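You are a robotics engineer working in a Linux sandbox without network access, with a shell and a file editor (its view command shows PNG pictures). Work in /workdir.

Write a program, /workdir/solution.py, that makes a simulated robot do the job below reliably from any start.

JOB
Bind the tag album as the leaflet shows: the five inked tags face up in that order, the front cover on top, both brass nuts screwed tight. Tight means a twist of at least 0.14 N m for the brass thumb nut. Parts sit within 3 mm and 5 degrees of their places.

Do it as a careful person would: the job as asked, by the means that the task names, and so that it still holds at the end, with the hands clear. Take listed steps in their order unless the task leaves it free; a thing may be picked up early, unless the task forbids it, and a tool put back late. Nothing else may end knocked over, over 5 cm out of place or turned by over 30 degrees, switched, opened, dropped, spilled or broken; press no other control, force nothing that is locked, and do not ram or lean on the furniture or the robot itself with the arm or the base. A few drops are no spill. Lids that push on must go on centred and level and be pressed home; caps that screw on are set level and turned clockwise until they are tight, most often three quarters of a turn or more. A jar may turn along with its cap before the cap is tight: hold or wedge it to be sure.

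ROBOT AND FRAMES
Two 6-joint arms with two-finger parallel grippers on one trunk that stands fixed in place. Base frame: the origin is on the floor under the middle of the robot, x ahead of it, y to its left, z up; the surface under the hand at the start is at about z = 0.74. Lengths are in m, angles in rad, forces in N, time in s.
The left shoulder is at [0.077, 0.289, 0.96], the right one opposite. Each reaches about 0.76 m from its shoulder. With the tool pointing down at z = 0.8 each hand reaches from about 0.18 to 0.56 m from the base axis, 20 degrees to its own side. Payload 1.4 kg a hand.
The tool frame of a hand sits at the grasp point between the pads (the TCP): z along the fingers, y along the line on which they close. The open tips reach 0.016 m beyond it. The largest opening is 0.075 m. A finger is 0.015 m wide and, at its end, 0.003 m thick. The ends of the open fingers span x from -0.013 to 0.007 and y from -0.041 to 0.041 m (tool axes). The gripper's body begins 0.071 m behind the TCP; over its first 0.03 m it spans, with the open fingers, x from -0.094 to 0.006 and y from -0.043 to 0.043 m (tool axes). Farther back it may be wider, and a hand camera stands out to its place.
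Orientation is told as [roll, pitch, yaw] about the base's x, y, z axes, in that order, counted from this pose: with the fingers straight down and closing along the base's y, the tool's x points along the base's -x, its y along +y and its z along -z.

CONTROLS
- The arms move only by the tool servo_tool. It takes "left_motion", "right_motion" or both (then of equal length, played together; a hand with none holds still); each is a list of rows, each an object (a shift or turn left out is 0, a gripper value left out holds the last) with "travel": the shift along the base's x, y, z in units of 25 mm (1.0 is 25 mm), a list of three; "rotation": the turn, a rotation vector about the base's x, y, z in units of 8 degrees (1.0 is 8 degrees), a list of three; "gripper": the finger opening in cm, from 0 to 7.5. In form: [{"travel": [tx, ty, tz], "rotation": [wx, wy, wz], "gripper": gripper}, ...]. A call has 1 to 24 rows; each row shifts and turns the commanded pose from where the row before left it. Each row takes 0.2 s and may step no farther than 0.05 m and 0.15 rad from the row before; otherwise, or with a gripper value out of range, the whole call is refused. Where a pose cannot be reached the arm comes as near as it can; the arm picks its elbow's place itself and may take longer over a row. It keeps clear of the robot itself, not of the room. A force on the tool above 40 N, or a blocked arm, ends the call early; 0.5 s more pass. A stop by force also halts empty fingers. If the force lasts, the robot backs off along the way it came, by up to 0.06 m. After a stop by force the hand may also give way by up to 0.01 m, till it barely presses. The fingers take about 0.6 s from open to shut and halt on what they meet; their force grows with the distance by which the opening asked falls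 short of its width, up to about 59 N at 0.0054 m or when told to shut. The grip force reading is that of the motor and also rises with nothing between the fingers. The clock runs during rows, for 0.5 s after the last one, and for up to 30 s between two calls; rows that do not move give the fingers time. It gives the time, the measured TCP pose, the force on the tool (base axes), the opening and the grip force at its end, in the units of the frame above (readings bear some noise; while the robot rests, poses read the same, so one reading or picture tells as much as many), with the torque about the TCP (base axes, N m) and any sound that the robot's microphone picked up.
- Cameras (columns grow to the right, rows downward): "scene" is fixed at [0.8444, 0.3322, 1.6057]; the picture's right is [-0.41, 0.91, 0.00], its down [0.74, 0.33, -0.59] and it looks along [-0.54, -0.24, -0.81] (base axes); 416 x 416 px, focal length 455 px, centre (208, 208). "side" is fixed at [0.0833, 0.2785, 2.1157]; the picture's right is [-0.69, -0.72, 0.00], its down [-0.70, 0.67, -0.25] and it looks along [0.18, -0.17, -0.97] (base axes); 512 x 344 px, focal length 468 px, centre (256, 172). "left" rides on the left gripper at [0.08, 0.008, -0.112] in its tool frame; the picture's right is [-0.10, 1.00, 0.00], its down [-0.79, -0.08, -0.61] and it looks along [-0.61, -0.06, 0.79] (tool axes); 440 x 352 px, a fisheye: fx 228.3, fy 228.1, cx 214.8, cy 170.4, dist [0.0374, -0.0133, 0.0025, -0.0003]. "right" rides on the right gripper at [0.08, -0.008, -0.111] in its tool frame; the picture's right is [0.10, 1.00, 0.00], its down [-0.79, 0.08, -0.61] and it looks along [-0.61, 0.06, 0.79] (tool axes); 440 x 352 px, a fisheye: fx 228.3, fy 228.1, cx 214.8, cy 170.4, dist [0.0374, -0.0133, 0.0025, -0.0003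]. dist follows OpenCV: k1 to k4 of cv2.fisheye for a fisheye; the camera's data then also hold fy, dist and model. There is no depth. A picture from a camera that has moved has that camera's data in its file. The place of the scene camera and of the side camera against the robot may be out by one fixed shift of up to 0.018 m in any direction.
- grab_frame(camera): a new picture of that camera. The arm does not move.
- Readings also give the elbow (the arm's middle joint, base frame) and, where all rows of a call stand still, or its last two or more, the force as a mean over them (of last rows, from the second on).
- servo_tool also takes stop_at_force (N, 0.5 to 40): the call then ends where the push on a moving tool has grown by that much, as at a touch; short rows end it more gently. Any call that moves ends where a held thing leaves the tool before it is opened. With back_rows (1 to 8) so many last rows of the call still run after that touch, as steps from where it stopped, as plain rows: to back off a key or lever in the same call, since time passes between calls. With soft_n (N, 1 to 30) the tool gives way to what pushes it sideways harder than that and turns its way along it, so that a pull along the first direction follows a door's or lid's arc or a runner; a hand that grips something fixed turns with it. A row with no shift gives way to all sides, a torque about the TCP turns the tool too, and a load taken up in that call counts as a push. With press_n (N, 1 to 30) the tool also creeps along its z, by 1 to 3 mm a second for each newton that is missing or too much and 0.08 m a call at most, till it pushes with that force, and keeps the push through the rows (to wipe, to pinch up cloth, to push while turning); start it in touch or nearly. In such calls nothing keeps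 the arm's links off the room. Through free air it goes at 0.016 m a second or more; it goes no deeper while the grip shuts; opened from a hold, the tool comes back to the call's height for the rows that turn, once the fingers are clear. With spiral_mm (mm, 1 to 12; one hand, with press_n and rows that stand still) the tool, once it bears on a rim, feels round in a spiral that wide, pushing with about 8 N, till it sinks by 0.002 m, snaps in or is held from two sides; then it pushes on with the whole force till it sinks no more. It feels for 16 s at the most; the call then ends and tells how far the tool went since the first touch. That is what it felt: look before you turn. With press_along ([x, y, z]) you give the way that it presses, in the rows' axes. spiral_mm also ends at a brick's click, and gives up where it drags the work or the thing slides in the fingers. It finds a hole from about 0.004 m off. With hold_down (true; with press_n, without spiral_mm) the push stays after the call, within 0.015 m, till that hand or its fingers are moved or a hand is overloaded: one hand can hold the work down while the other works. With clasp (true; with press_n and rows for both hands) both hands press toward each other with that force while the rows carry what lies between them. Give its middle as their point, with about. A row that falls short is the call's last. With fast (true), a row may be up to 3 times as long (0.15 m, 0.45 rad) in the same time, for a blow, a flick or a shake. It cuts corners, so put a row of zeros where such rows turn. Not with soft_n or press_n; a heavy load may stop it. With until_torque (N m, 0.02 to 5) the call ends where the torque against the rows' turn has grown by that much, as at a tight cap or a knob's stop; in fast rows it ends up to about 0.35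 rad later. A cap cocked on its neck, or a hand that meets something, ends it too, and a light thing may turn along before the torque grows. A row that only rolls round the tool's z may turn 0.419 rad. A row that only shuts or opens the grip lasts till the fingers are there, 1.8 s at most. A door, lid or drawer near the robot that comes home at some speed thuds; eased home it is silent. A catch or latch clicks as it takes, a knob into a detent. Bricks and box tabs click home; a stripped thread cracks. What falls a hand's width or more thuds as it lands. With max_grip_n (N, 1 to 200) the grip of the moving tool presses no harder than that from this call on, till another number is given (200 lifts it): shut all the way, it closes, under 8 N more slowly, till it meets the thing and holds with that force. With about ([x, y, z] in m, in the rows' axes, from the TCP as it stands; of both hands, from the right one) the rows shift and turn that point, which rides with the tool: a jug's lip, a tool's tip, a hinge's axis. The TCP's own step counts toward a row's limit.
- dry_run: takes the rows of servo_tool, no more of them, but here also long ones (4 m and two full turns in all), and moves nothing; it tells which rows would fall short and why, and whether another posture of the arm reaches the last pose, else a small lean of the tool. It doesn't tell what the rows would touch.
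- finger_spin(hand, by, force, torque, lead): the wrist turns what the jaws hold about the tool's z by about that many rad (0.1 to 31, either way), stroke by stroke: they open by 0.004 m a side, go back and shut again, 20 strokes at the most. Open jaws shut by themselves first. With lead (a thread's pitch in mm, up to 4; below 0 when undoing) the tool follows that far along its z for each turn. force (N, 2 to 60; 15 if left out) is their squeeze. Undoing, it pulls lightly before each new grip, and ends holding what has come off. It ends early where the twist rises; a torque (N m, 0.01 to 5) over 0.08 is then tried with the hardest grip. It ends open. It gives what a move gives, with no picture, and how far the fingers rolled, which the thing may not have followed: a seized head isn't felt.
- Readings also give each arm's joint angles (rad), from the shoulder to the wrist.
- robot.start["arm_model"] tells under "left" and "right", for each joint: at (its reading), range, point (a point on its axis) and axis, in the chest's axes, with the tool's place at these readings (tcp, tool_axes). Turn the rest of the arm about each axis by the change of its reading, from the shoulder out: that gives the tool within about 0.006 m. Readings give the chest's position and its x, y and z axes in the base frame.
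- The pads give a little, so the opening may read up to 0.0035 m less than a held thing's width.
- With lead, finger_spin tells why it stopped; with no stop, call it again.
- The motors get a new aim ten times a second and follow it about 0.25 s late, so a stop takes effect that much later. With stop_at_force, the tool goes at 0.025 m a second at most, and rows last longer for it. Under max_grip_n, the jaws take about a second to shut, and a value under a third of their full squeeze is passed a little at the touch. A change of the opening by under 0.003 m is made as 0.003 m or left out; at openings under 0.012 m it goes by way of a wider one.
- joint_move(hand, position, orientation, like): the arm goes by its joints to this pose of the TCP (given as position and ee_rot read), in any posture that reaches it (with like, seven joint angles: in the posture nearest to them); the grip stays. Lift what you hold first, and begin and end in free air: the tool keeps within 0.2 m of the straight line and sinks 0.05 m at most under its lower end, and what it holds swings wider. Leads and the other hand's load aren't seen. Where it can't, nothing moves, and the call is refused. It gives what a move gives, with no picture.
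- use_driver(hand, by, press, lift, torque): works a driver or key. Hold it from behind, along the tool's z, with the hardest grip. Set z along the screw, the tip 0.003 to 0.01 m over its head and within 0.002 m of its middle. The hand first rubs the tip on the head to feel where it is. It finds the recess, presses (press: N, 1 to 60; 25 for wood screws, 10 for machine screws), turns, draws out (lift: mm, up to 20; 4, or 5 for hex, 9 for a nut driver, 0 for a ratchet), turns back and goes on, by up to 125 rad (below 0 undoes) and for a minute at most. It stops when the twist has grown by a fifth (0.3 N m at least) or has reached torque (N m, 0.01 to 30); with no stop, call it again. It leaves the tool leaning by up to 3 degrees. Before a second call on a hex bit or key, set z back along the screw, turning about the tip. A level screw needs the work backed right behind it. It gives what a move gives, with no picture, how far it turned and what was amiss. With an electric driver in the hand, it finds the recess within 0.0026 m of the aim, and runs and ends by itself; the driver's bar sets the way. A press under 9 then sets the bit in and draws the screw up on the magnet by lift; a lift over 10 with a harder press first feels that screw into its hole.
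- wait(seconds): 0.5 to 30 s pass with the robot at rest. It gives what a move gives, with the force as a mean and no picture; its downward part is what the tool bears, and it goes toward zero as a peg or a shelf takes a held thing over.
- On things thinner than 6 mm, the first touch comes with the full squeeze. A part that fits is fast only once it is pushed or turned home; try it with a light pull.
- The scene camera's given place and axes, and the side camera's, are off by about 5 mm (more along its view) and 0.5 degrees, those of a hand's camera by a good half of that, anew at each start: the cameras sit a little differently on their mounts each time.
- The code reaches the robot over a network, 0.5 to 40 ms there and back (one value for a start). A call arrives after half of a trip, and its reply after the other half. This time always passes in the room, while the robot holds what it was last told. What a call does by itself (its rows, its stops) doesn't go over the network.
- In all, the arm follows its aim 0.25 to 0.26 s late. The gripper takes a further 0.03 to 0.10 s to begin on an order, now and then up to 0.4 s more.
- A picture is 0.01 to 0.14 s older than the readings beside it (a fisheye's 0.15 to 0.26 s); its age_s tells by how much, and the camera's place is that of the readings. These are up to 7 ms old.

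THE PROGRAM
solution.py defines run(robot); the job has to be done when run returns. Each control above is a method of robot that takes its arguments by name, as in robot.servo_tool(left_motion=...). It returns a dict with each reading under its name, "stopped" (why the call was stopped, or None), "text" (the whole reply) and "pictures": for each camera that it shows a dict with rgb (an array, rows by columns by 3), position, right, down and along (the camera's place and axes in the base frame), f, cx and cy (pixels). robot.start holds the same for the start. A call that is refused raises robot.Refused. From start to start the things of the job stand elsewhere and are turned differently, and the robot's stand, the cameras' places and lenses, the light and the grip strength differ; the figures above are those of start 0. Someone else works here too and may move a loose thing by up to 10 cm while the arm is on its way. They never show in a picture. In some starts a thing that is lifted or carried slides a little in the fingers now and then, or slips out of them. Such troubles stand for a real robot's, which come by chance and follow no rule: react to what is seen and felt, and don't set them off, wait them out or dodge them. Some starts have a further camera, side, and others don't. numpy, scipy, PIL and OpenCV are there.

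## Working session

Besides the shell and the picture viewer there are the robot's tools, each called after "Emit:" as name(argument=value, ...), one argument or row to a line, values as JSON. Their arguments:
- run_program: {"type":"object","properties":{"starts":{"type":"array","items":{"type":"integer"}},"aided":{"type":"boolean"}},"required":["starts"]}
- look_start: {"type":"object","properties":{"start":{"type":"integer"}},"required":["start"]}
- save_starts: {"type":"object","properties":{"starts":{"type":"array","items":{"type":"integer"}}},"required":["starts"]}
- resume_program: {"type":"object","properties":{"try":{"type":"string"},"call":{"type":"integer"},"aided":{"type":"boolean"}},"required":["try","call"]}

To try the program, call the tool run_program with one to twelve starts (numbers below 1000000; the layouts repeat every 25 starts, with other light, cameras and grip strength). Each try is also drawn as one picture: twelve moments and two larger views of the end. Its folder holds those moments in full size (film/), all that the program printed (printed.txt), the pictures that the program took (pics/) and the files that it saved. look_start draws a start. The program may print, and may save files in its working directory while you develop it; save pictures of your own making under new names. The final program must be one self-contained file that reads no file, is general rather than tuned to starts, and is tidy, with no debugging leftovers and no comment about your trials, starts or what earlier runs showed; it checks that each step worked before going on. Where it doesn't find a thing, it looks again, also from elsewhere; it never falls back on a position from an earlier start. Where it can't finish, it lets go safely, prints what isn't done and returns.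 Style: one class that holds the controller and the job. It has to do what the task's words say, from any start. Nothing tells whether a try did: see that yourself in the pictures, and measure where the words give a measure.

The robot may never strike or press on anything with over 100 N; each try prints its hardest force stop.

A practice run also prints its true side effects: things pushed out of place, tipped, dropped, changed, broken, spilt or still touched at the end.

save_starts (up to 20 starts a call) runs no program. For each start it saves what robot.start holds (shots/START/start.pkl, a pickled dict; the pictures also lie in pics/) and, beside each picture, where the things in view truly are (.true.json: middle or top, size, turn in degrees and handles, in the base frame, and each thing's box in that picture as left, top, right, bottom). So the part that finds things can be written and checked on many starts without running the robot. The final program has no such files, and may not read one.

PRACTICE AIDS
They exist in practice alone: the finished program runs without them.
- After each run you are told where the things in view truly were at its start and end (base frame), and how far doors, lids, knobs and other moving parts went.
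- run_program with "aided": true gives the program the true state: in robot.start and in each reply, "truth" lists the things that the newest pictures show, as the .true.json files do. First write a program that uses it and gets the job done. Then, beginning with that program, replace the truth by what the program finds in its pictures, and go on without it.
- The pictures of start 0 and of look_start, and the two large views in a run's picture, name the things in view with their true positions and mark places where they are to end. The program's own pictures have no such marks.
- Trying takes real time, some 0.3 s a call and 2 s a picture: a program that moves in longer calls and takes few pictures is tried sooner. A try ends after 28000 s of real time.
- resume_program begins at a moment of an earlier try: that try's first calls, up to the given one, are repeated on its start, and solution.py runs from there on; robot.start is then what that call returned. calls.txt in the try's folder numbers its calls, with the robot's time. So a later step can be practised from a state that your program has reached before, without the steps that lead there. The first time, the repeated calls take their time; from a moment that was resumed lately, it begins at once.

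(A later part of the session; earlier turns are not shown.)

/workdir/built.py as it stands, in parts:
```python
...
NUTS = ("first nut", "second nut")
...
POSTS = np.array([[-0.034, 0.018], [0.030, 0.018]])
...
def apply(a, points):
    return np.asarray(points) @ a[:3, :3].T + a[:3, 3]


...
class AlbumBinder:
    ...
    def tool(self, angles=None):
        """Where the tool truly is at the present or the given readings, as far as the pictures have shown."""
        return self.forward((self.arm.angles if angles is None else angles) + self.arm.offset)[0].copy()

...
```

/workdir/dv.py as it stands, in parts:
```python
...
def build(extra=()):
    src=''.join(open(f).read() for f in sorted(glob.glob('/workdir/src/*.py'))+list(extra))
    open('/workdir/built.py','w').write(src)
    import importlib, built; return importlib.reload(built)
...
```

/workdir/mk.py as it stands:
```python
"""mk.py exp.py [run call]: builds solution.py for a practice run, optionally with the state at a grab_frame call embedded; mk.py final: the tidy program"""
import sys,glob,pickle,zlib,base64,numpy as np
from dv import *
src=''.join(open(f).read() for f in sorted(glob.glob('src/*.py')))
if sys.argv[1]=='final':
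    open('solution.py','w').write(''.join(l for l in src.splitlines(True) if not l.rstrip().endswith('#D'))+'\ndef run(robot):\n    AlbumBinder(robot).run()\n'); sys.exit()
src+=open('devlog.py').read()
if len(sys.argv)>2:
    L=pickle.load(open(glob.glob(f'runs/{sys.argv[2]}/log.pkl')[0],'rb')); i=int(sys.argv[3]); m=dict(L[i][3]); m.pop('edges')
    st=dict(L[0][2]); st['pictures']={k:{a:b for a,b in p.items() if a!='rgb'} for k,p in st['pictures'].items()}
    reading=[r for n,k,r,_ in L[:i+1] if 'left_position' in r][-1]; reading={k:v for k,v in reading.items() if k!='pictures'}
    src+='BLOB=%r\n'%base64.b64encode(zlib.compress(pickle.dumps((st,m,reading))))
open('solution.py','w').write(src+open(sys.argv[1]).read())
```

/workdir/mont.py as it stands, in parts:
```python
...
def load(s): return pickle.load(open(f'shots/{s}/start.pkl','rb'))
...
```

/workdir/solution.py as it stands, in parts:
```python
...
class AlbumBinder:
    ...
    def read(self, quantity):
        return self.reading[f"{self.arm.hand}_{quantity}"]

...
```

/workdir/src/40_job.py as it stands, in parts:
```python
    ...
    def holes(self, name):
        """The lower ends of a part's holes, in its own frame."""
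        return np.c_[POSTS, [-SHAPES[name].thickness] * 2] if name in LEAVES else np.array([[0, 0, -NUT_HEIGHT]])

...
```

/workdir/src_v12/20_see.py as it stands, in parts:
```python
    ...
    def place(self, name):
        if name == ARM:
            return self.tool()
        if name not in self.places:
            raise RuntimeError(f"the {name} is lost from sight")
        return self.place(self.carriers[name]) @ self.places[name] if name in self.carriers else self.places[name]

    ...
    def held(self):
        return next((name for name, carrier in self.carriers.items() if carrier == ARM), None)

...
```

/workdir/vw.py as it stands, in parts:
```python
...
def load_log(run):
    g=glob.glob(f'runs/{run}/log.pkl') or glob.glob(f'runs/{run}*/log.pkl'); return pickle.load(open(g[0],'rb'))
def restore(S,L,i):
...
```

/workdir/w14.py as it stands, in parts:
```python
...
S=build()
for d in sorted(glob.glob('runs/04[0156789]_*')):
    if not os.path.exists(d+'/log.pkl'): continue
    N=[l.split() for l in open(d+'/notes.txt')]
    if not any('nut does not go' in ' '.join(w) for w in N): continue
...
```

View /workdir/v/a.png

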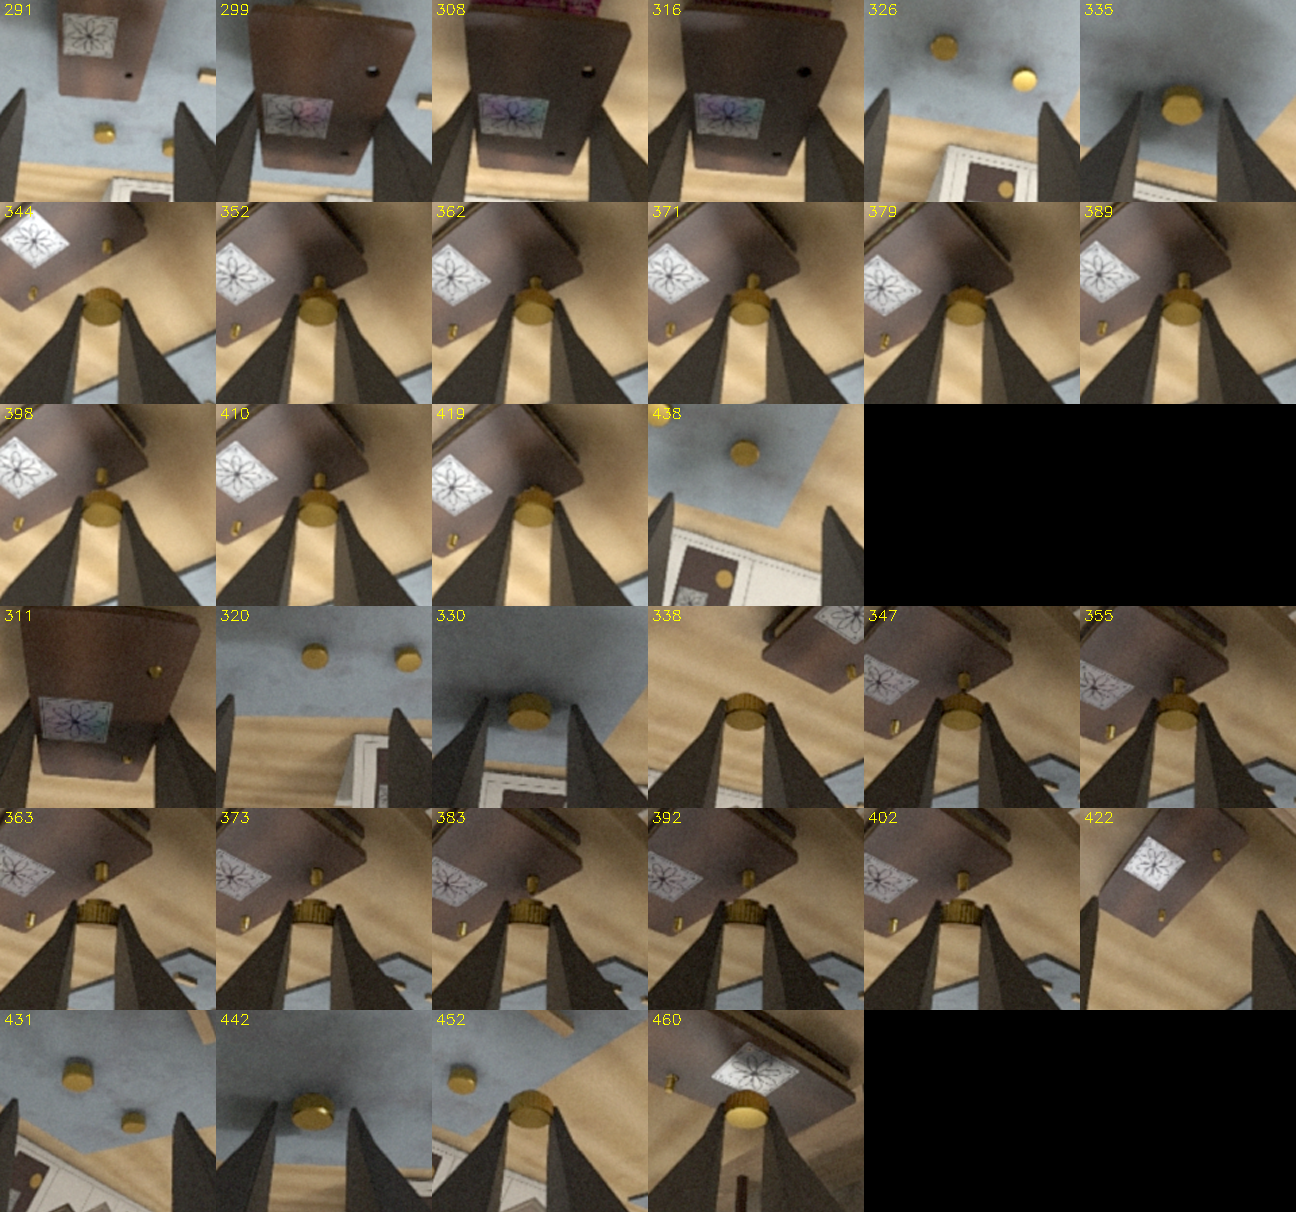

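```bash
cd /workdir && export OMP_NUM_THREADS=1 && cat > w15.py <<'E'
from vw import *; import os
S=build(); R={}
for d in sorted(glob.glob('runs/03[7-9]_*')+glob.glob('runs/04[0156789]_*')+glob.glob('runs/051_*')):
    if not os.path.exists(d+'/log.pkl'): continue
    N=[l.split() for l in open(d+'/notes.txt')]; L=None
    for k,w in enumerate(N):
        if len(w)>4 and w[3]=='pull' and float(w[-1])<3:
            L=L or pickle.load(open(d+'/log.pkl','rb'))
            lows=[x for x in N[:k] if len(x)>3 and x[3]=='lower']; i0=int([x for x in lows if x[4]=='0'][-1][0]); i=int(lows[-1][0])
            try: b,v,m=restore(S,L,i)
            except Exception: continue
            n=b.held(); hole=S.apply(b.place(n),b.holes(n))[0]; post=S.apply(b.place(S.BACK),[*S.POSTS[S.NUTS.index(n)],.025-.0037])
            cam=b.tool()@b.arm.mount; ray=(post-cam[:3,3]); ray/=np.linalg.norm(ray); right=b.tool()[:3,1]; down=np.cross(ray,right)
            e=1000*(hole-post); R.setdefault('old' if d<'runs/044' else 'new',[]).append([e@right,e@down,e@ray,1000*b.places[n][2,3]])
for k,v in R.items(): v=np.array(v); print(k,len(v),'mean',np.round(v.mean(0),2),'sd',np.round(v.std(0),2))
E
sed -i 's/^for k,v in R/np.set_printoptions(precision=2)\nfor k,v in R/' w15.py; python w15.py; diff <(sed -n '/def calibrate/,/return True/p' src_v9/20_see.py) <(sed -n '/def calibrate/,/return True/p' src/20_see.py); diff <(sed -n '/def take_nut/,/def add_nut/p' src_v9/40_job.py) <(sed -n '/def take_nut/,/def add_nut/p' src/40_job.py)
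```

```text
old 31 mean [-0.04  0.52 -1.1   7.58] sd [0.36 0.66 0.87 0.82]
new 46 mean [ 0.07  0.44 -0.4   7.03] sd [0.38 0.37 0.8  0.74]
3c3
<         image = np.sort([view.image.mean(2) for view in views], axis=0)[len(views) // 2]
---
>         image = np.max([view.image.mean(2) for view in views], axis=0)
2,12c2,9
<         """Takes a nut so that the hand can also hold it over its post."""
<         place = self.place(name)
<         post = apply(self.place(BACK), [*POSTS[NUTS.index(name)], POST_HEIGHT + NUT_HEIGHT])
<         self.lay(name, flat(*place[:3, 3], self.heading(place[:3, 3])), 0.003)
<         for lean in (0.25, 0.35, 0.45, 0.55, 0.62, 0.15):
<             grip = grip_pose(np.array([0, 0, -0.0035]), 0, lean)
<             if self.reaches(self.place(name) @ grip, flat(*post, self.heading(post)) @ grip):
<                 self.say("nut grip", lean)  #D
<                 self.take(name, grip, 0.038, (0.0015, 0.003, 0.0015, 0.03, 0.05, 0.2), 25, (0.0175, 0.021), 0.04)
<                 return
<         raise RuntimeError(f"the {name} is out of reach")
---
>         top = self.place(name)[:3, 3]
>         grip = self.nut_grip(name, top)
>         if not grip:
>             raise RuntimeError(f"the {name} is out of reach")
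>         self.lay(name, flat(*top, grip[0]), 0.003)
>         sizes = (0.0015, 0.003, 0.0015, 0.03, 0.05, 0.2)
>         self.take(name, grip_pose(-NUT_WAIST, 0, grip[1]), 0.038, sizes, 25, (0.0175, 0.021), 0.04)
>         self.handled.add(name)
```

```bash
cd /workdir && python mk.py final && cmp solution.py final_v2.py && echo same
```

```text
same
```

Emit:
run_program(
  starts=[136,137,138,139,140,141,142,143,144,145,146,147],
)

```text
start 136: the program ran to its end; ended at 1204 s after 795 calls; force stops 0; side effects: none; picture: runs/052_start136/film.png
truly, at the start (base frame, m): album back middle [0.465, -0.083, 0.755], turned 97.0 degrees; blue album tag middle [0.342, 0.143, 0.757], turned -88.0 degrees; green album tag middle [0.48, 0.149, 0.757], turned -88.0 degrees; yellow album tag middle [0.346, 0.057, 0.757], turned -88.0 degrees; orange album tag middle [0.338, 0.229, 0.757], turned -88.0 degrees; pink album tag middle [0.348, -0.285, 0.757], turned -94.0 degrees; album front cover middle [0.342, -0.371, 0.758], turned -94.0 degrees; brass thumb nut middle [0.446, -0.294, 0.754], turned 54.0 degrees; brass thumb nut middle [0.455, -0.368, 0.754], turned 86.0 degrees; album tag board middle [0.404, 0.146, 0.748], turned -88.0 degrees; album cover board middle [0.404, -0.375, 0.748], turned -94.0 degrees; album leaflet middle [0.699, -0.141, 0.873], turned -102.0 degrees
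truly, at the end (base frame, m): album back middle [0.376, -0.053, 0.755], turned -122.0 degrees; blue album tag middle [0.376, -0.053, 0.747], turned -122.0 degrees; green album tag middle [0.376, -0.053, 0.749], turned -122.0 degrees; yellow album tag middle [0.376, -0.053, 0.752], turned -122.0 degrees; orange album tag middle [0.376, -0.053, 0.754], turned -122.0 degrees; pink album tag middle [0.376, -0.053, 0.757], turned -122.0 degrees; album front cover middle [0.376, -0.053, 0.76], turned -122.0 degrees; brass thumb nut middle [0.411, -0.054, 0.769], turned 27.0 degrees; brass thumb nut middle [0.357, -0.02, 0.769], turned 72.0 degrees; album cover board middle [0.404, -0.375, 0.748], turned -94.0 degrees; album tag board middle [0.404, 0.146, 0.748], turned -88.0 degrees; album leaflet middle [0.699, -0.141, 0.873], turned -102.0 degrees
The album is bound and both nuts are tight.

start 137: the program ran to its end; ended at 1257 s after 835 calls; force stops 0; side effects: none; picture: runs/052_start137/film.png
truly, at the start (base frame, m): album back middle [0.46, -0.042, 0.755], turned 89.0 degrees; blue album tag middle [0.342, 0.168, 0.757], turned -86.0 degrees; green album tag middle [0.479, 0.177, 0.757], turned -86.0 degrees; yellow album tag middle [0.347, 0.082, 0.757], turned -86.0 degrees; orange album tag middle [0.336, 0.253, 0.757], turned -86.0 degrees; pink album tag middle [0.35, -0.239, 0.757], turned -89.0 degrees; album front cover middle [0.351, -0.325, 0.758], turned -89.0 degrees; brass thumb nut middle [0.473, -0.26, 0.754], turned 125.0 degrees; brass thumb nut middle [0.467, -0.3, 0.754], turned 167.0 degrees; album tag board middle [0.403, 0.172, 0.748], turned -86.0 degrees; album cover board middle [0.413, -0.324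, 0.748], turned -89.0 degrees; album leaflet middle [0.689, -0.032, 0.873], turned -89.0 degrees
truly, at the end (base frame, m): album back middle [0.373, -0.018, 0.755], turned -120.0 degrees; blue album tag middle [0.373, -0.019, 0.747], turned -120.0 degrees; green album tag middle [0.373, -0.019, 0.749], turned -120.0 degrees; yellow album tag middle [0.373, -0.018, 0.752], turned -120.0 degrees; orange album tag middle [0.373, -0.018, 0.754], turned -120.0 degrees; pink album tag middle [0.373, -0.018, 0.757], turned -120.0 degrees; album front cover middle [0.373, -0.018, 0.76], turned -120.0 degrees; brass thumb nut middle [0.352, 0.014, 0.769], turned 96.0 degrees; brass thumb nut middle [0.408, -0.018, 0.769], turned 139.0 degrees; album cover board middle [0.413, -0.324, 0.748], turned -89.0 degrees; album tag board middle [0.403, 0.172, 0.748], turned -86.0 degrees
The album is bound and both nuts are tight.

start 138: the program ran to its end; ended at 1354 s after 921 calls; force stops 0; side effects: none; picture: runs/052_start138/film.png
truly, at the start (base frame, m): album back middle [0.465, -0.056, 0.755], turned 58.0 degrees; blue album tag middle [0.401, 0.201, 0.757], turned -107.0 degrees; green album tag middle [0.533, 0.161, 0.757], turned -107.0 degrees; yellow album tag middle [0.376, 0.118, 0.757], turned -107.0 degrees; orange album tag middle [0.426, 0.283, 0.757], turned -107.0 degrees; pink album tag middle [0.439, -0.218, 0.757], turned -100.0 degrees; album front cover middle [0.423, -0.303, 0.758], turned -100.0 degrees; brass thumb nut middle [0.562, -0.264, 0.754], turned 156.0 degrees; brass thumb nut middle [0.535, -0.313, 0.754], turned 80.0 degrees; album cover board middle [0.484, -0.314, 0.748], turned -100.0 degrees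; album tag board middle [0.46, 0.183, 0.748], turned -107.0 degrees
truly, at the end (base frame, m): album back middle [0.361, -0.021, 0.755], turned -136.0 degrees; blue album tag middle [0.361, -0.021, 0.747], turned -136.0 degrees; green album tag middle [0.361, -0.021, 0.749], turned -136.0 degrees; yellow album tag middle [0.36, -0.022, 0.752], turned -136.0 degrees; orange album tag middle [0.36, -0.021, 0.754], turned -135.0 degrees; pink album tag middle [0.36, -0.021, 0.757], turned -135.0 degrees; album front cover middle [0.36, -0.021, 0.76], turned -135.0 degrees; brass thumb nut middle [0.35, 0.016, 0.769], turned 113.0 degrees; brass thumb nut middle [0.394, -0.03, 0.769], turned 33.0 degrees; album cover board middle [0.484, -0.314, 0.748], turned -100.0 degrees; album tag board middle [0.46, 0.183, 0.748], turned -107.0 degrees
Mishap: the right arm stopped early (stopped in row 5 (right hand): the held thing left the tool; the commanded pose is now the measured one).
The album is bound and both nuts are tight.

start 139: the program ran to its end; ended at 1279 s after 862 calls; force stops 0; side effects: none; picture: runs/052_start139/film.png
truly, at the start (base frame, m): album back middle [0.526, 0.09, 0.755], turned 90.0 degrees; blue album tag middle [0.477, 0.358, 0.757], turned -85.0 degrees; green album tag middle [0.614, 0.371, 0.757], turned -85.0 degrees; yellow album tag middle [0.485, 0.273, 0.757], turned -85.0 degrees; orange album tag middle [0.468, 0.444, 0.757], turned -85.0 degrees; pink album tag middle [0.461, -0.098, 0.757], turned -91.0 degrees; album front cover middle [0.459, -0.184, 0.758], turned -91.0 degrees; brass thumb nut middle [0.572, -0.106, 0.754], turned 89.0 degrees; brass thumb nut middle [0.571, -0.176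, 0.754], turned 89.0 degrees; album tag board middle [0.538, 0.364, 0.748], turned -85.0 degrees; album cover board middle [0.521, -0.185, 0.748], turned -91.0 degrees
truly, at the end (base frame, m): album back middle [0.396, 0.038, 0.755], turned -125.0 degrees; blue album tag middle [0.396, 0.037, 0.747], turned -125.0 degrees; green album tag middle [0.396, 0.037, 0.749], turned -125.0 degrees; yellow album tag middle [0.396, 0.038, 0.752], turned -124.0 degrees; orange album tag middle [0.396, 0.038, 0.754], turned -124.0 degrees; pink album tag middle [0.396, 0.038, 0.757], turned -124.0 degrees; album front cover middle [0.396, 0.038, 0.76], turned -124.0 degrees; brass thumb nut middle [0.431, 0.035, 0.769], turned 29.0 degrees; brass thumb nut middle [0.379, 0.072, 0.769], turned 39.0 degrees; album tag board middle [0.538, 0.364, 0.748], turned -85.0 degrees; album cover board middle [0.521, -0.185, 0.748], turned -91.0 degrees
The album is bound and both nuts are tight.

start 140: the program ran to its end; ended at 1243 s after 825 calls; force stops 0; side effects: none; picture: runs/052_start140/film.png
truly, at the start (base frame, m): album back middle [0.412, 0.006, 0.755], turned -146.0 degrees; blue album tag middle [0.425, 0.248, 0.757], turned -88.0 degrees; green album tag middle [0.563, 0.254, 0.757], turned -88.0 degrees; yellow album tag middle [0.429, 0.162, 0.757], turned -88.0 degrees; orange album tag middle [0.421, 0.334, 0.757], turned -88.0 degrees; pink album tag middle [0.378, -0.193, 0.757], turned -79.0 degrees; album front cover middle [0.394, -0.277, 0.758], turned -79.0 degrees; brass thumb nut middle [0.474, -0.197, 0.754], turned 134.0 degrees; brass thumb nut middle [0.502, -0.247, 0.754], turned 101.0 degrees; album tag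 board middle [0.487, 0.251, 0.748], turned -88.0 degrees; album cover board middle [0.455, -0.266, 0.748], turned -79.0 degrees
truly, at the end (base frame, m): album back middle [0.353, -0.028, 0.755], turned -137.0 degrees; blue album tag middle [0.353, -0.029, 0.747], turned -136.0 degrees; green album tag middle [0.353, -0.027, 0.749], turned -136.0 degrees; yellow album tag middle [0.354, -0.028, 0.752], turned -136.0 degrees; orange album tag middle [0.353, -0.027, 0.754], turned -136.0 degrees; pink album tag middle [0.353, -0.028, 0.757], turned -136.0 degrees; album front cover middle [0.353, -0.028, 0.76], turned -136.0 degrees; brass thumb nut middle [0.387, -0.037, 0.769], turned 90.0 degrees; brass thumb nut middle [0.343, 0.009, 0.769], turned 60.0 degrees; album cover board middle [0.455, -0.266, 0.748], turned -79.0 degrees; album tag board middle [0.487, 0.251, 0.748], turned -88.0 degrees
Mishap: the left arm stopped early (stopped in row 5 (left hand): the held thing left the tool; the commanded pose is now the measured one).
The album is bound and both nuts are tight.

start 141: the program ran to its end; ended at 1285 s after 844 calls; force stops 0; side effects: none; picture: runs/052_start141/film.png
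truly, at the start (base frame, m): album back middle [0.314, -0.032, 0.755], turned -13.0 degrees; blue album tag middle [0.298, 0.26, 0.757], turned -116.0 degrees; green album tag middle [0.421, 0.198, 0.757], turned -116.0 degrees; yellow album tag middle [0.259, 0.183, 0.757], turned -116.0 degrees; orange album tag middle [0.336, 0.337, 0.757], turned -116.0 degrees; pink album tag middle [0.32, -0.182, 0.757], turned -86.0 degrees; album front cover middle [0.327, -0.268, 0.758], turned -86.0 degrees; brass thumb nut middle [0.432, -0.18, 0.754], turned 94.0 degrees; brass thumb nut middle [0.437, -0.25, 0.754], turned 94.0 degrees; album tag board middle [0.353, 0.232, 0.748], turned -116.0 degrees; album cover board middle [0.388, -0.264, 0.748], turned -86.0 degrees; album leaflet middle [0.661, -0.107, 0.873], turned -95.0 degrees
truly, at the end (base frame, m): album back middle [0.368, -0.012, 0.755], turned -112.0 degrees; blue album tag middle [0.368, -0.013, 0.747], turned -112.0 degrees; green album tag middle [0.368, -0.012, 0.749], turned -112.0 degrees; yellow album tag middle [0.368, -0.012, 0.752], turned -112.0 degrees; orange album tag middle [0.368, -0.012, 0.754], turned -112.0 degrees; pink album tag middle [0.368, -0.012, 0.756], turned -112.0 degrees; album front cover middle [0.367, -0.012, 0.76], turned -112.0 degrees; brass thumb nut middle [0.403, -0.007, 0.769], turned 34.0 degrees; brass thumb nut middle [0.343, 0.017, 0.769], turned 55.0 degrees; album tag board middle [0.353, 0.232, 0.748], turned -116.0 degrees; album cover board middle [0.388, -0.264, 0.748], turned -86.0 degrees; album leaflet middle [0.661, -0.107, 0.873], turned -95.0 degrees
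The album is bound and both nuts are tight.

start 142: the program ran to its end; ended at 1356 s after 909 calls; force stops 0; side effects: none; picture: runs/052_start142/film.png
truly, at the start (base frame, m): album back middle [0.434, -0.054, 0.755], turned -76.0 degrees; blue album tag middle [0.348, 0.246, 0.757], turned -99.0 degrees; green album tag middle [0.485, 0.225, 0.757], turned -99.0 degrees; yellow album tag middle [0.335, 0.161, 0.757], turned -99.0 degrees; orange album tag middle [0.361, 0.331, 0.757], turned -99.0 degrees; pink album tag middle [0.338, -0.199, 0.757], turned -90.0 degrees; album front cover middle [0.338, -0.285, 0.758], turned -90.0 degrees; brass thumb nut middle [0.45, -0.205, 0.754], turned 90.0 degrees; brass thumb nut middle [0.45, -0.275, 0.754], turned 90.0 degrees; album tag board middle [0.409, 0.237, 0.748], turned -99.0 degrees; album cover board middle [0.4, -0.285, 0.748], turned -90.0 degrees; album leaflet middle [0.697, -0.126, 0.873], turned -83.0 degrees
truly, at the end (base frame, m): album back middle [0.368, -0.017, 0.755], turned -105.0 degrees; blue album tag middle [0.368, -0.017, 0.747], turned -105.0 degrees; green album tag middle [0.368, -0.016, 0.749], turned -105.0 degrees; yellow album tag middle [0.368, -0.016, 0.752], turned -105.0 degrees; orange album tag middle [0.368, -0.016, 0.754], turned -105.0 degrees; pink album tag middle [0.368, -0.016, 0.757], turned -105.0 degrees; album front cover middle [0.368, -0.016, 0.76], turned -105.0 degrees; brass thumb nut middle [0.401, -0.007, 0.769], turned 55.0 degrees; brass thumb nut middle [0.34, 0.009, 0.769], turned 69.0 degrees; album cover board middle [0.4, -0.285, 0.748], turned -90.0 degrees; album tag board middle [0.41, 0.236, 0.748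], turned -99.0 degrees; album leaflet middle [0.697, -0.126, 0.873], turned -83.0 degrees
Mishap: the first nut is not where it was.
The album is bound and both nuts are tight.

start 143: the program ran to its end; ended at 1268 s after 865 calls; force stops 0; side effects: none; picture: runs/052_start143/film.png
truly, at the start (base frame, m): album back middle [0.342, -0.051, 0.755], turned -43.0 degrees; blue album tag middle [0.35, 0.251, 0.757], turned -93.0 degrees; green album tag middle [0.488, 0.244, 0.757], turned -93.0 degrees; yellow album tag middle [0.346, 0.165, 0.757], turned -93.0 degrees; orange album tag middle [0.355, 0.337, 0.757], turned -93.0 degrees; pink album tag middle [0.37, -0.192, 0.757], turned -98.0 degrees; album front cover middle [0.357, -0.277, 0.758], turned -98.0 degrees; brass thumb nut middle [0.48, -0.214, 0.754], turned 82.0 degrees; brass thumb nut middle [0.47, -0.283, 0.754], turned 82.0 degrees; album tag board middle [0.412, 0.248, 0.748], turned -93.0 degrees; album cover board middle [0.419, -0.286, 0.748], turned -98.0 degrees; album leaflet middle [0.743, 0.004, 0.873], turned -94.0 degrees
truly, at the end (base frame, m): album back middle [0.386, -0.02, 0.755], turned -91.0 degrees; blue album tag middle [0.387, -0.02, 0.747], turned -91.0 degrees; green album tag middle [0.387, -0.02, 0.749], turned -91.0 degrees; yellow album tag middle [0.387, -0.019, 0.752], turned -91.0 degrees; orange album tag middle [0.386, -0.019, 0.754], turned -91.0 degrees; pink album tag middle [0.387, -0.019, 0.757], turned -91.0 degrees; album front cover middle [0.387, -0.019, 0.76], turned -91.0 degrees; brass thumb nut middle [0.353, -0.001, 0.769], turned 84.0 degrees; brass thumb nut middle [0.417, -0.002, 0.769], turned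 97.0 degrees; album cover board middle [0.419, -0.286, 0.748], turned -98.0 degrees; album tag board middle [0.412, 0.248, 0.748], turned -93.0 degrees
The album is bound and both nuts are tight.

start 144: the program ran to its end; ended at 1290 s after 876 calls; force stops 0; side effects: none; picture: runs/052_start144/film.png
truly, at the start (base frame, m): album back middle [0.352, -0.068, 0.755], turned 43.0 degrees; blue album tag middle [0.346, 0.245, 0.757], turned -101.0 degrees; green album tag middle [0.481, 0.219, 0.757], turned -101.0 degrees; yellow album tag middle [0.33, 0.161, 0.757], turned -101.0 degrees; orange album tag middle [0.362, 0.329, 0.757], turned -101.0 degrees; pink album tag middle [0.383, -0.2, 0.757], turned -88.0 degrees; album front cover middle [0.387, -0.286, 0.758], turned -88.0 degrees; brass thumb nut middle [0.496, -0.202, 0.754], turned 92.0 degrees; brass thumb nut middle [0.499, -0.272, 0.754], turned 92.0 degrees; album tag board middle [0.407, 0.233, 0.748], turned -101.0 degrees; album cover board middle [0.449, -0.284, 0.748], turned -88.0 degrees; album leaflet middle [0.729, 0.055, 0.873], turned -90.0 degrees
truly, at the end (base frame, m): album back middle [0.365, -0.024, 0.755], turned -121.0 degrees; blue album tag middle [0.366, -0.024, 0.747], turned -121.0 degrees; green album tag middle [0.366, -0.024, 0.749], turned -121.0 degrees; yellow album tag middle [0.365, -0.024, 0.752], turned -120.0 degrees; orange album tag middle [0.365, -0.024, 0.754], turned -120.0 degrees; pink album tag middle [0.365, -0.024, 0.757], turned -120.0 degrees; album front cover middle [0.365, -0.024, 0.76], turned -120.0 degrees; brass thumb nut middle [0.345, 0.009, 0.769], turned 58.0 degrees; brass thumb nut middle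 [0.4, -0.024, 0.769], turned 68.0 degrees; album cover board middle [0.449, -0.284, 0.748], turned -88.0 degrees; album tag board middle [0.407, 0.233, 0.748], turned -101.0 degrees
The album is bound and both nuts are tight.

start 145: the program ran to its end; ended at 1290 s after 867 calls; force stops 0; side effects: none; picture: runs/052_start145/film.png
truly, at the start (base frame, m): album back middle [0.41, 0.115, 0.755], turned -127.0 degrees; blue album tag middle [0.33, 0.34, 0.757], turned -93.0 degrees; green album tag middle [0.468, 0.332, 0.757], turned -93.0 degrees; yellow album tag middle [0.326, 0.254, 0.757], turned -93.0 degrees; orange album tag middle [0.335, 0.425, 0.757], turned -93.0 degrees; pink album tag middle [0.321, -0.069, 0.757], turned -94.0 degrees; album front cover middle [0.316, -0.154, 0.758], turned -94.0 degrees; brass thumb nut middle [0.433, -0.082, 0.754], turned 86.0 degrees; brass thumb nut middle [0.437, -0.155, 0.754], turned 123.0 degrees; album cover board middle [0.378, -0.158, 0.748], turned -94.0 degrees; album tag board middle [0.392, 0.336, 0.748], turned -93.0 degrees; album leaflet middle [0.67, 0.185, 0.873], turned -92.0 degrees
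truly, at the end (base frame, m): album back middle [0.367, 0.059, 0.755], turned -110.0 degrees; blue album tag middle [0.367, 0.058, 0.747], turned -110.0 degrees; green album tag middle [0.367, 0.059, 0.749], turned -110.0 degrees; yellow album tag middle [0.367, 0.059, 0.752], turned -110.0 degrees; orange album tag middle [0.367, 0.059, 0.754], turned -110.0 degrees; pink album tag middle [0.367, 0.059, 0.757], turned -110.0 degrees; album front cover middle [0.367, 0.059, 0.76], turned -110.0 degrees; brass thumb nut middle [0.341, 0.087, 0.769], turned 37.0 degrees; brass thumb nut middle [0.401, 0.065, 0.769], turned 103.0 degrees; album tag board middle [0.392, 0.336, 0.748], turned -93.0 degrees; album cover board middle [0.378, -0.158, 0.748], turned -94.0 degrees; album leaflet middle [0.67, 0.185, 0.873], turned -92.0 degrees
The album is bound and both nuts are tight.

start 146: the program ran to its end; ended at 1275 s after 868 calls; force stops 0; side effects: none; picture: runs/052_start146/film.png
truly, at the start (base frame, m): album back middle [0.39, 0.081, 0.755], turned 31.0 degrees; blue album tag middle [0.406, 0.329, 0.757], turned -103.0 degrees; green album tag middle [0.541, 0.299, 0.757], turned -103.0 degrees; yellow album tag middle [0.388, 0.245, 0.757], turned -103.0 degrees; orange album tag middle [0.425, 0.413, 0.757], turned -103.0 degrees; pink album tag middle [0.419, -0.094, 0.757], turned -93.0 degrees; album front cover middle [0.415, -0.18, 0.758], turned -93.0 degrees; brass thumb nut middle [0.531, -0.105, 0.754], turned 87.0 degrees; brass thumb nut middle [0.545, -0.168, 0.754], turned 119.0 degrees; album cover board middle [0.477, -0.182, 0.748], turned -93.0 degrees; album tag board middle [0.467, 0.316, 0.748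], turned -103.0 degrees
truly, at the end (base frame, m): album back middle [0.383, 0.016, 0.755], turned -93.0 degrees; blue album tag middle [0.383, 0.016, 0.747], turned -93.0 degrees; green album tag middle [0.383, 0.016, 0.749], turned -93.0 degrees; yellow album tag middle [0.383, 0.017, 0.752], turned -93.0 degrees; orange album tag middle [0.383, 0.017, 0.754], turned -93.0 degrees; pink album tag middle [0.383, 0.017, 0.757], turned -93.0 degrees; album front cover middle [0.383, 0.017, 0.76], turned -93.0 degrees; brass thumb nut middle [0.413, 0.032, 0.769], turned 61.0 degrees; brass thumb nut middle [0.35, 0.036, 0.769], turned 117.0 degrees; album tag board middle [0.467, 0.316, 0.748], turned -103.0 degrees; album cover board middle [0.476, -0.186, 0.748], turned -91.0 degrees
The album is bound and both nuts are tight.

start 147: the program ran to its end; ended at 1261 s after 843 calls; force stops 0; side effects: none; picture: runs/052_start147/film.png
truly, at the start (base frame, m): album back middle [0.52, 0.007, 0.755], turned 87.0 degrees; blue album tag middle [0.419, 0.263, 0.757], turned -88.0 degrees; green album tag middle [0.556, 0.267, 0.757], turned -88.0 degrees; yellow album tag middle [0.421, 0.177, 0.757], turned -88.0 degrees; orange album tag middle [0.416, 0.349, 0.757], turned -88.0 degrees; pink album tag middle [0.395, -0.147, 0.757], turned -85.0 degrees; album front cover middle [0.402, -0.232, 0.758], turned -85.0 degrees; brass thumb nut middle [0.496, -0.148, 0.754], turned -101.0 degrees; brass thumb nut middle [0.513, -0.213, 0.754], turned 95.0 degrees; album cover board middle [0.464, -0.227, 0.748], turned -85.0 degrees; album tag board middle [0.481, 0.265, 0.748], turned -88.0 degrees
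truly, at the end (base frame, m): album back middle [0.373, 0.004, 0.755], turned -103.0 degrees; blue album tag middle [0.373, 0.004, 0.747], turned -103.0 degrees; green album tag middle [0.373, 0.005, 0.749], turned -103.0 degrees; yellow album tag middle [0.373, 0.004, 0.752], turned -103.0 degrees; orange album tag middle [0.373, 0.005, 0.754], turned -103.0 degrees; pink album tag middle [0.373, 0.005, 0.757], turned -103.0 degrees; album front cover middle [0.373, 0.005, 0.76], turned -103.0 degrees; brass thumb nut middle [0.406, 0.015, 0.769], turned -143.0 degrees; brass thumb nut middle [0.344, 0.029, 0.769], turned 75.0 degrees; album cover board middle [0.464, -0.227, 0.748], turned -85.0 degrees; album tag board middle [0.481, 0.265, 0.748], turned -88.0 degrees
The album is bound and both nuts are tight.
```

```bash
cd /workdir && cmp solution.py final_v2.py && echo same && python -c "import ast;t=ast.parse(open('solution.py').read());print([ (type(n).__name__, getattr(n,'name','')) for n in t.body if isinstance(n,(ast.ClassDef,ast.FunctionDef))])" && wc -l solution.py && grep -nE "open\(|truth|pickle|imwrite|np\.load|np\.save" solution.py | head
```

```text
same
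[('FunctionDef', 'turn'), ('FunctionDef', 'pose'), ('FunctionDef', 'flat'), ('FunctionDef', 'inv'), ('FunctionDef', 'apply'), ('FunctionDef', 'rotvec'), ('FunctionDef', 'gap'), ('FunctionDef', 'shifted'), ('FunctionDef', 'raised'), ('FunctionDef', 'yaw_of'), ('FunctionDef', 'wrap'), ('FunctionDef', 'tool_axes'), ('FunctionDef', 'grip_pose'), ('FunctionDef', 'tolerances'), ('FunctionDef', 'rectangle'), ('FunctionDef', 'circle'), ('FunctionDef', 'cylinder'), ('FunctionDef', 'edge_marks'), ('FunctionDef', 'make_shapes'), ('ClassDef', 'AlbumBinder'), ('FunctionDef', 'run')]
1625 solution.py
```

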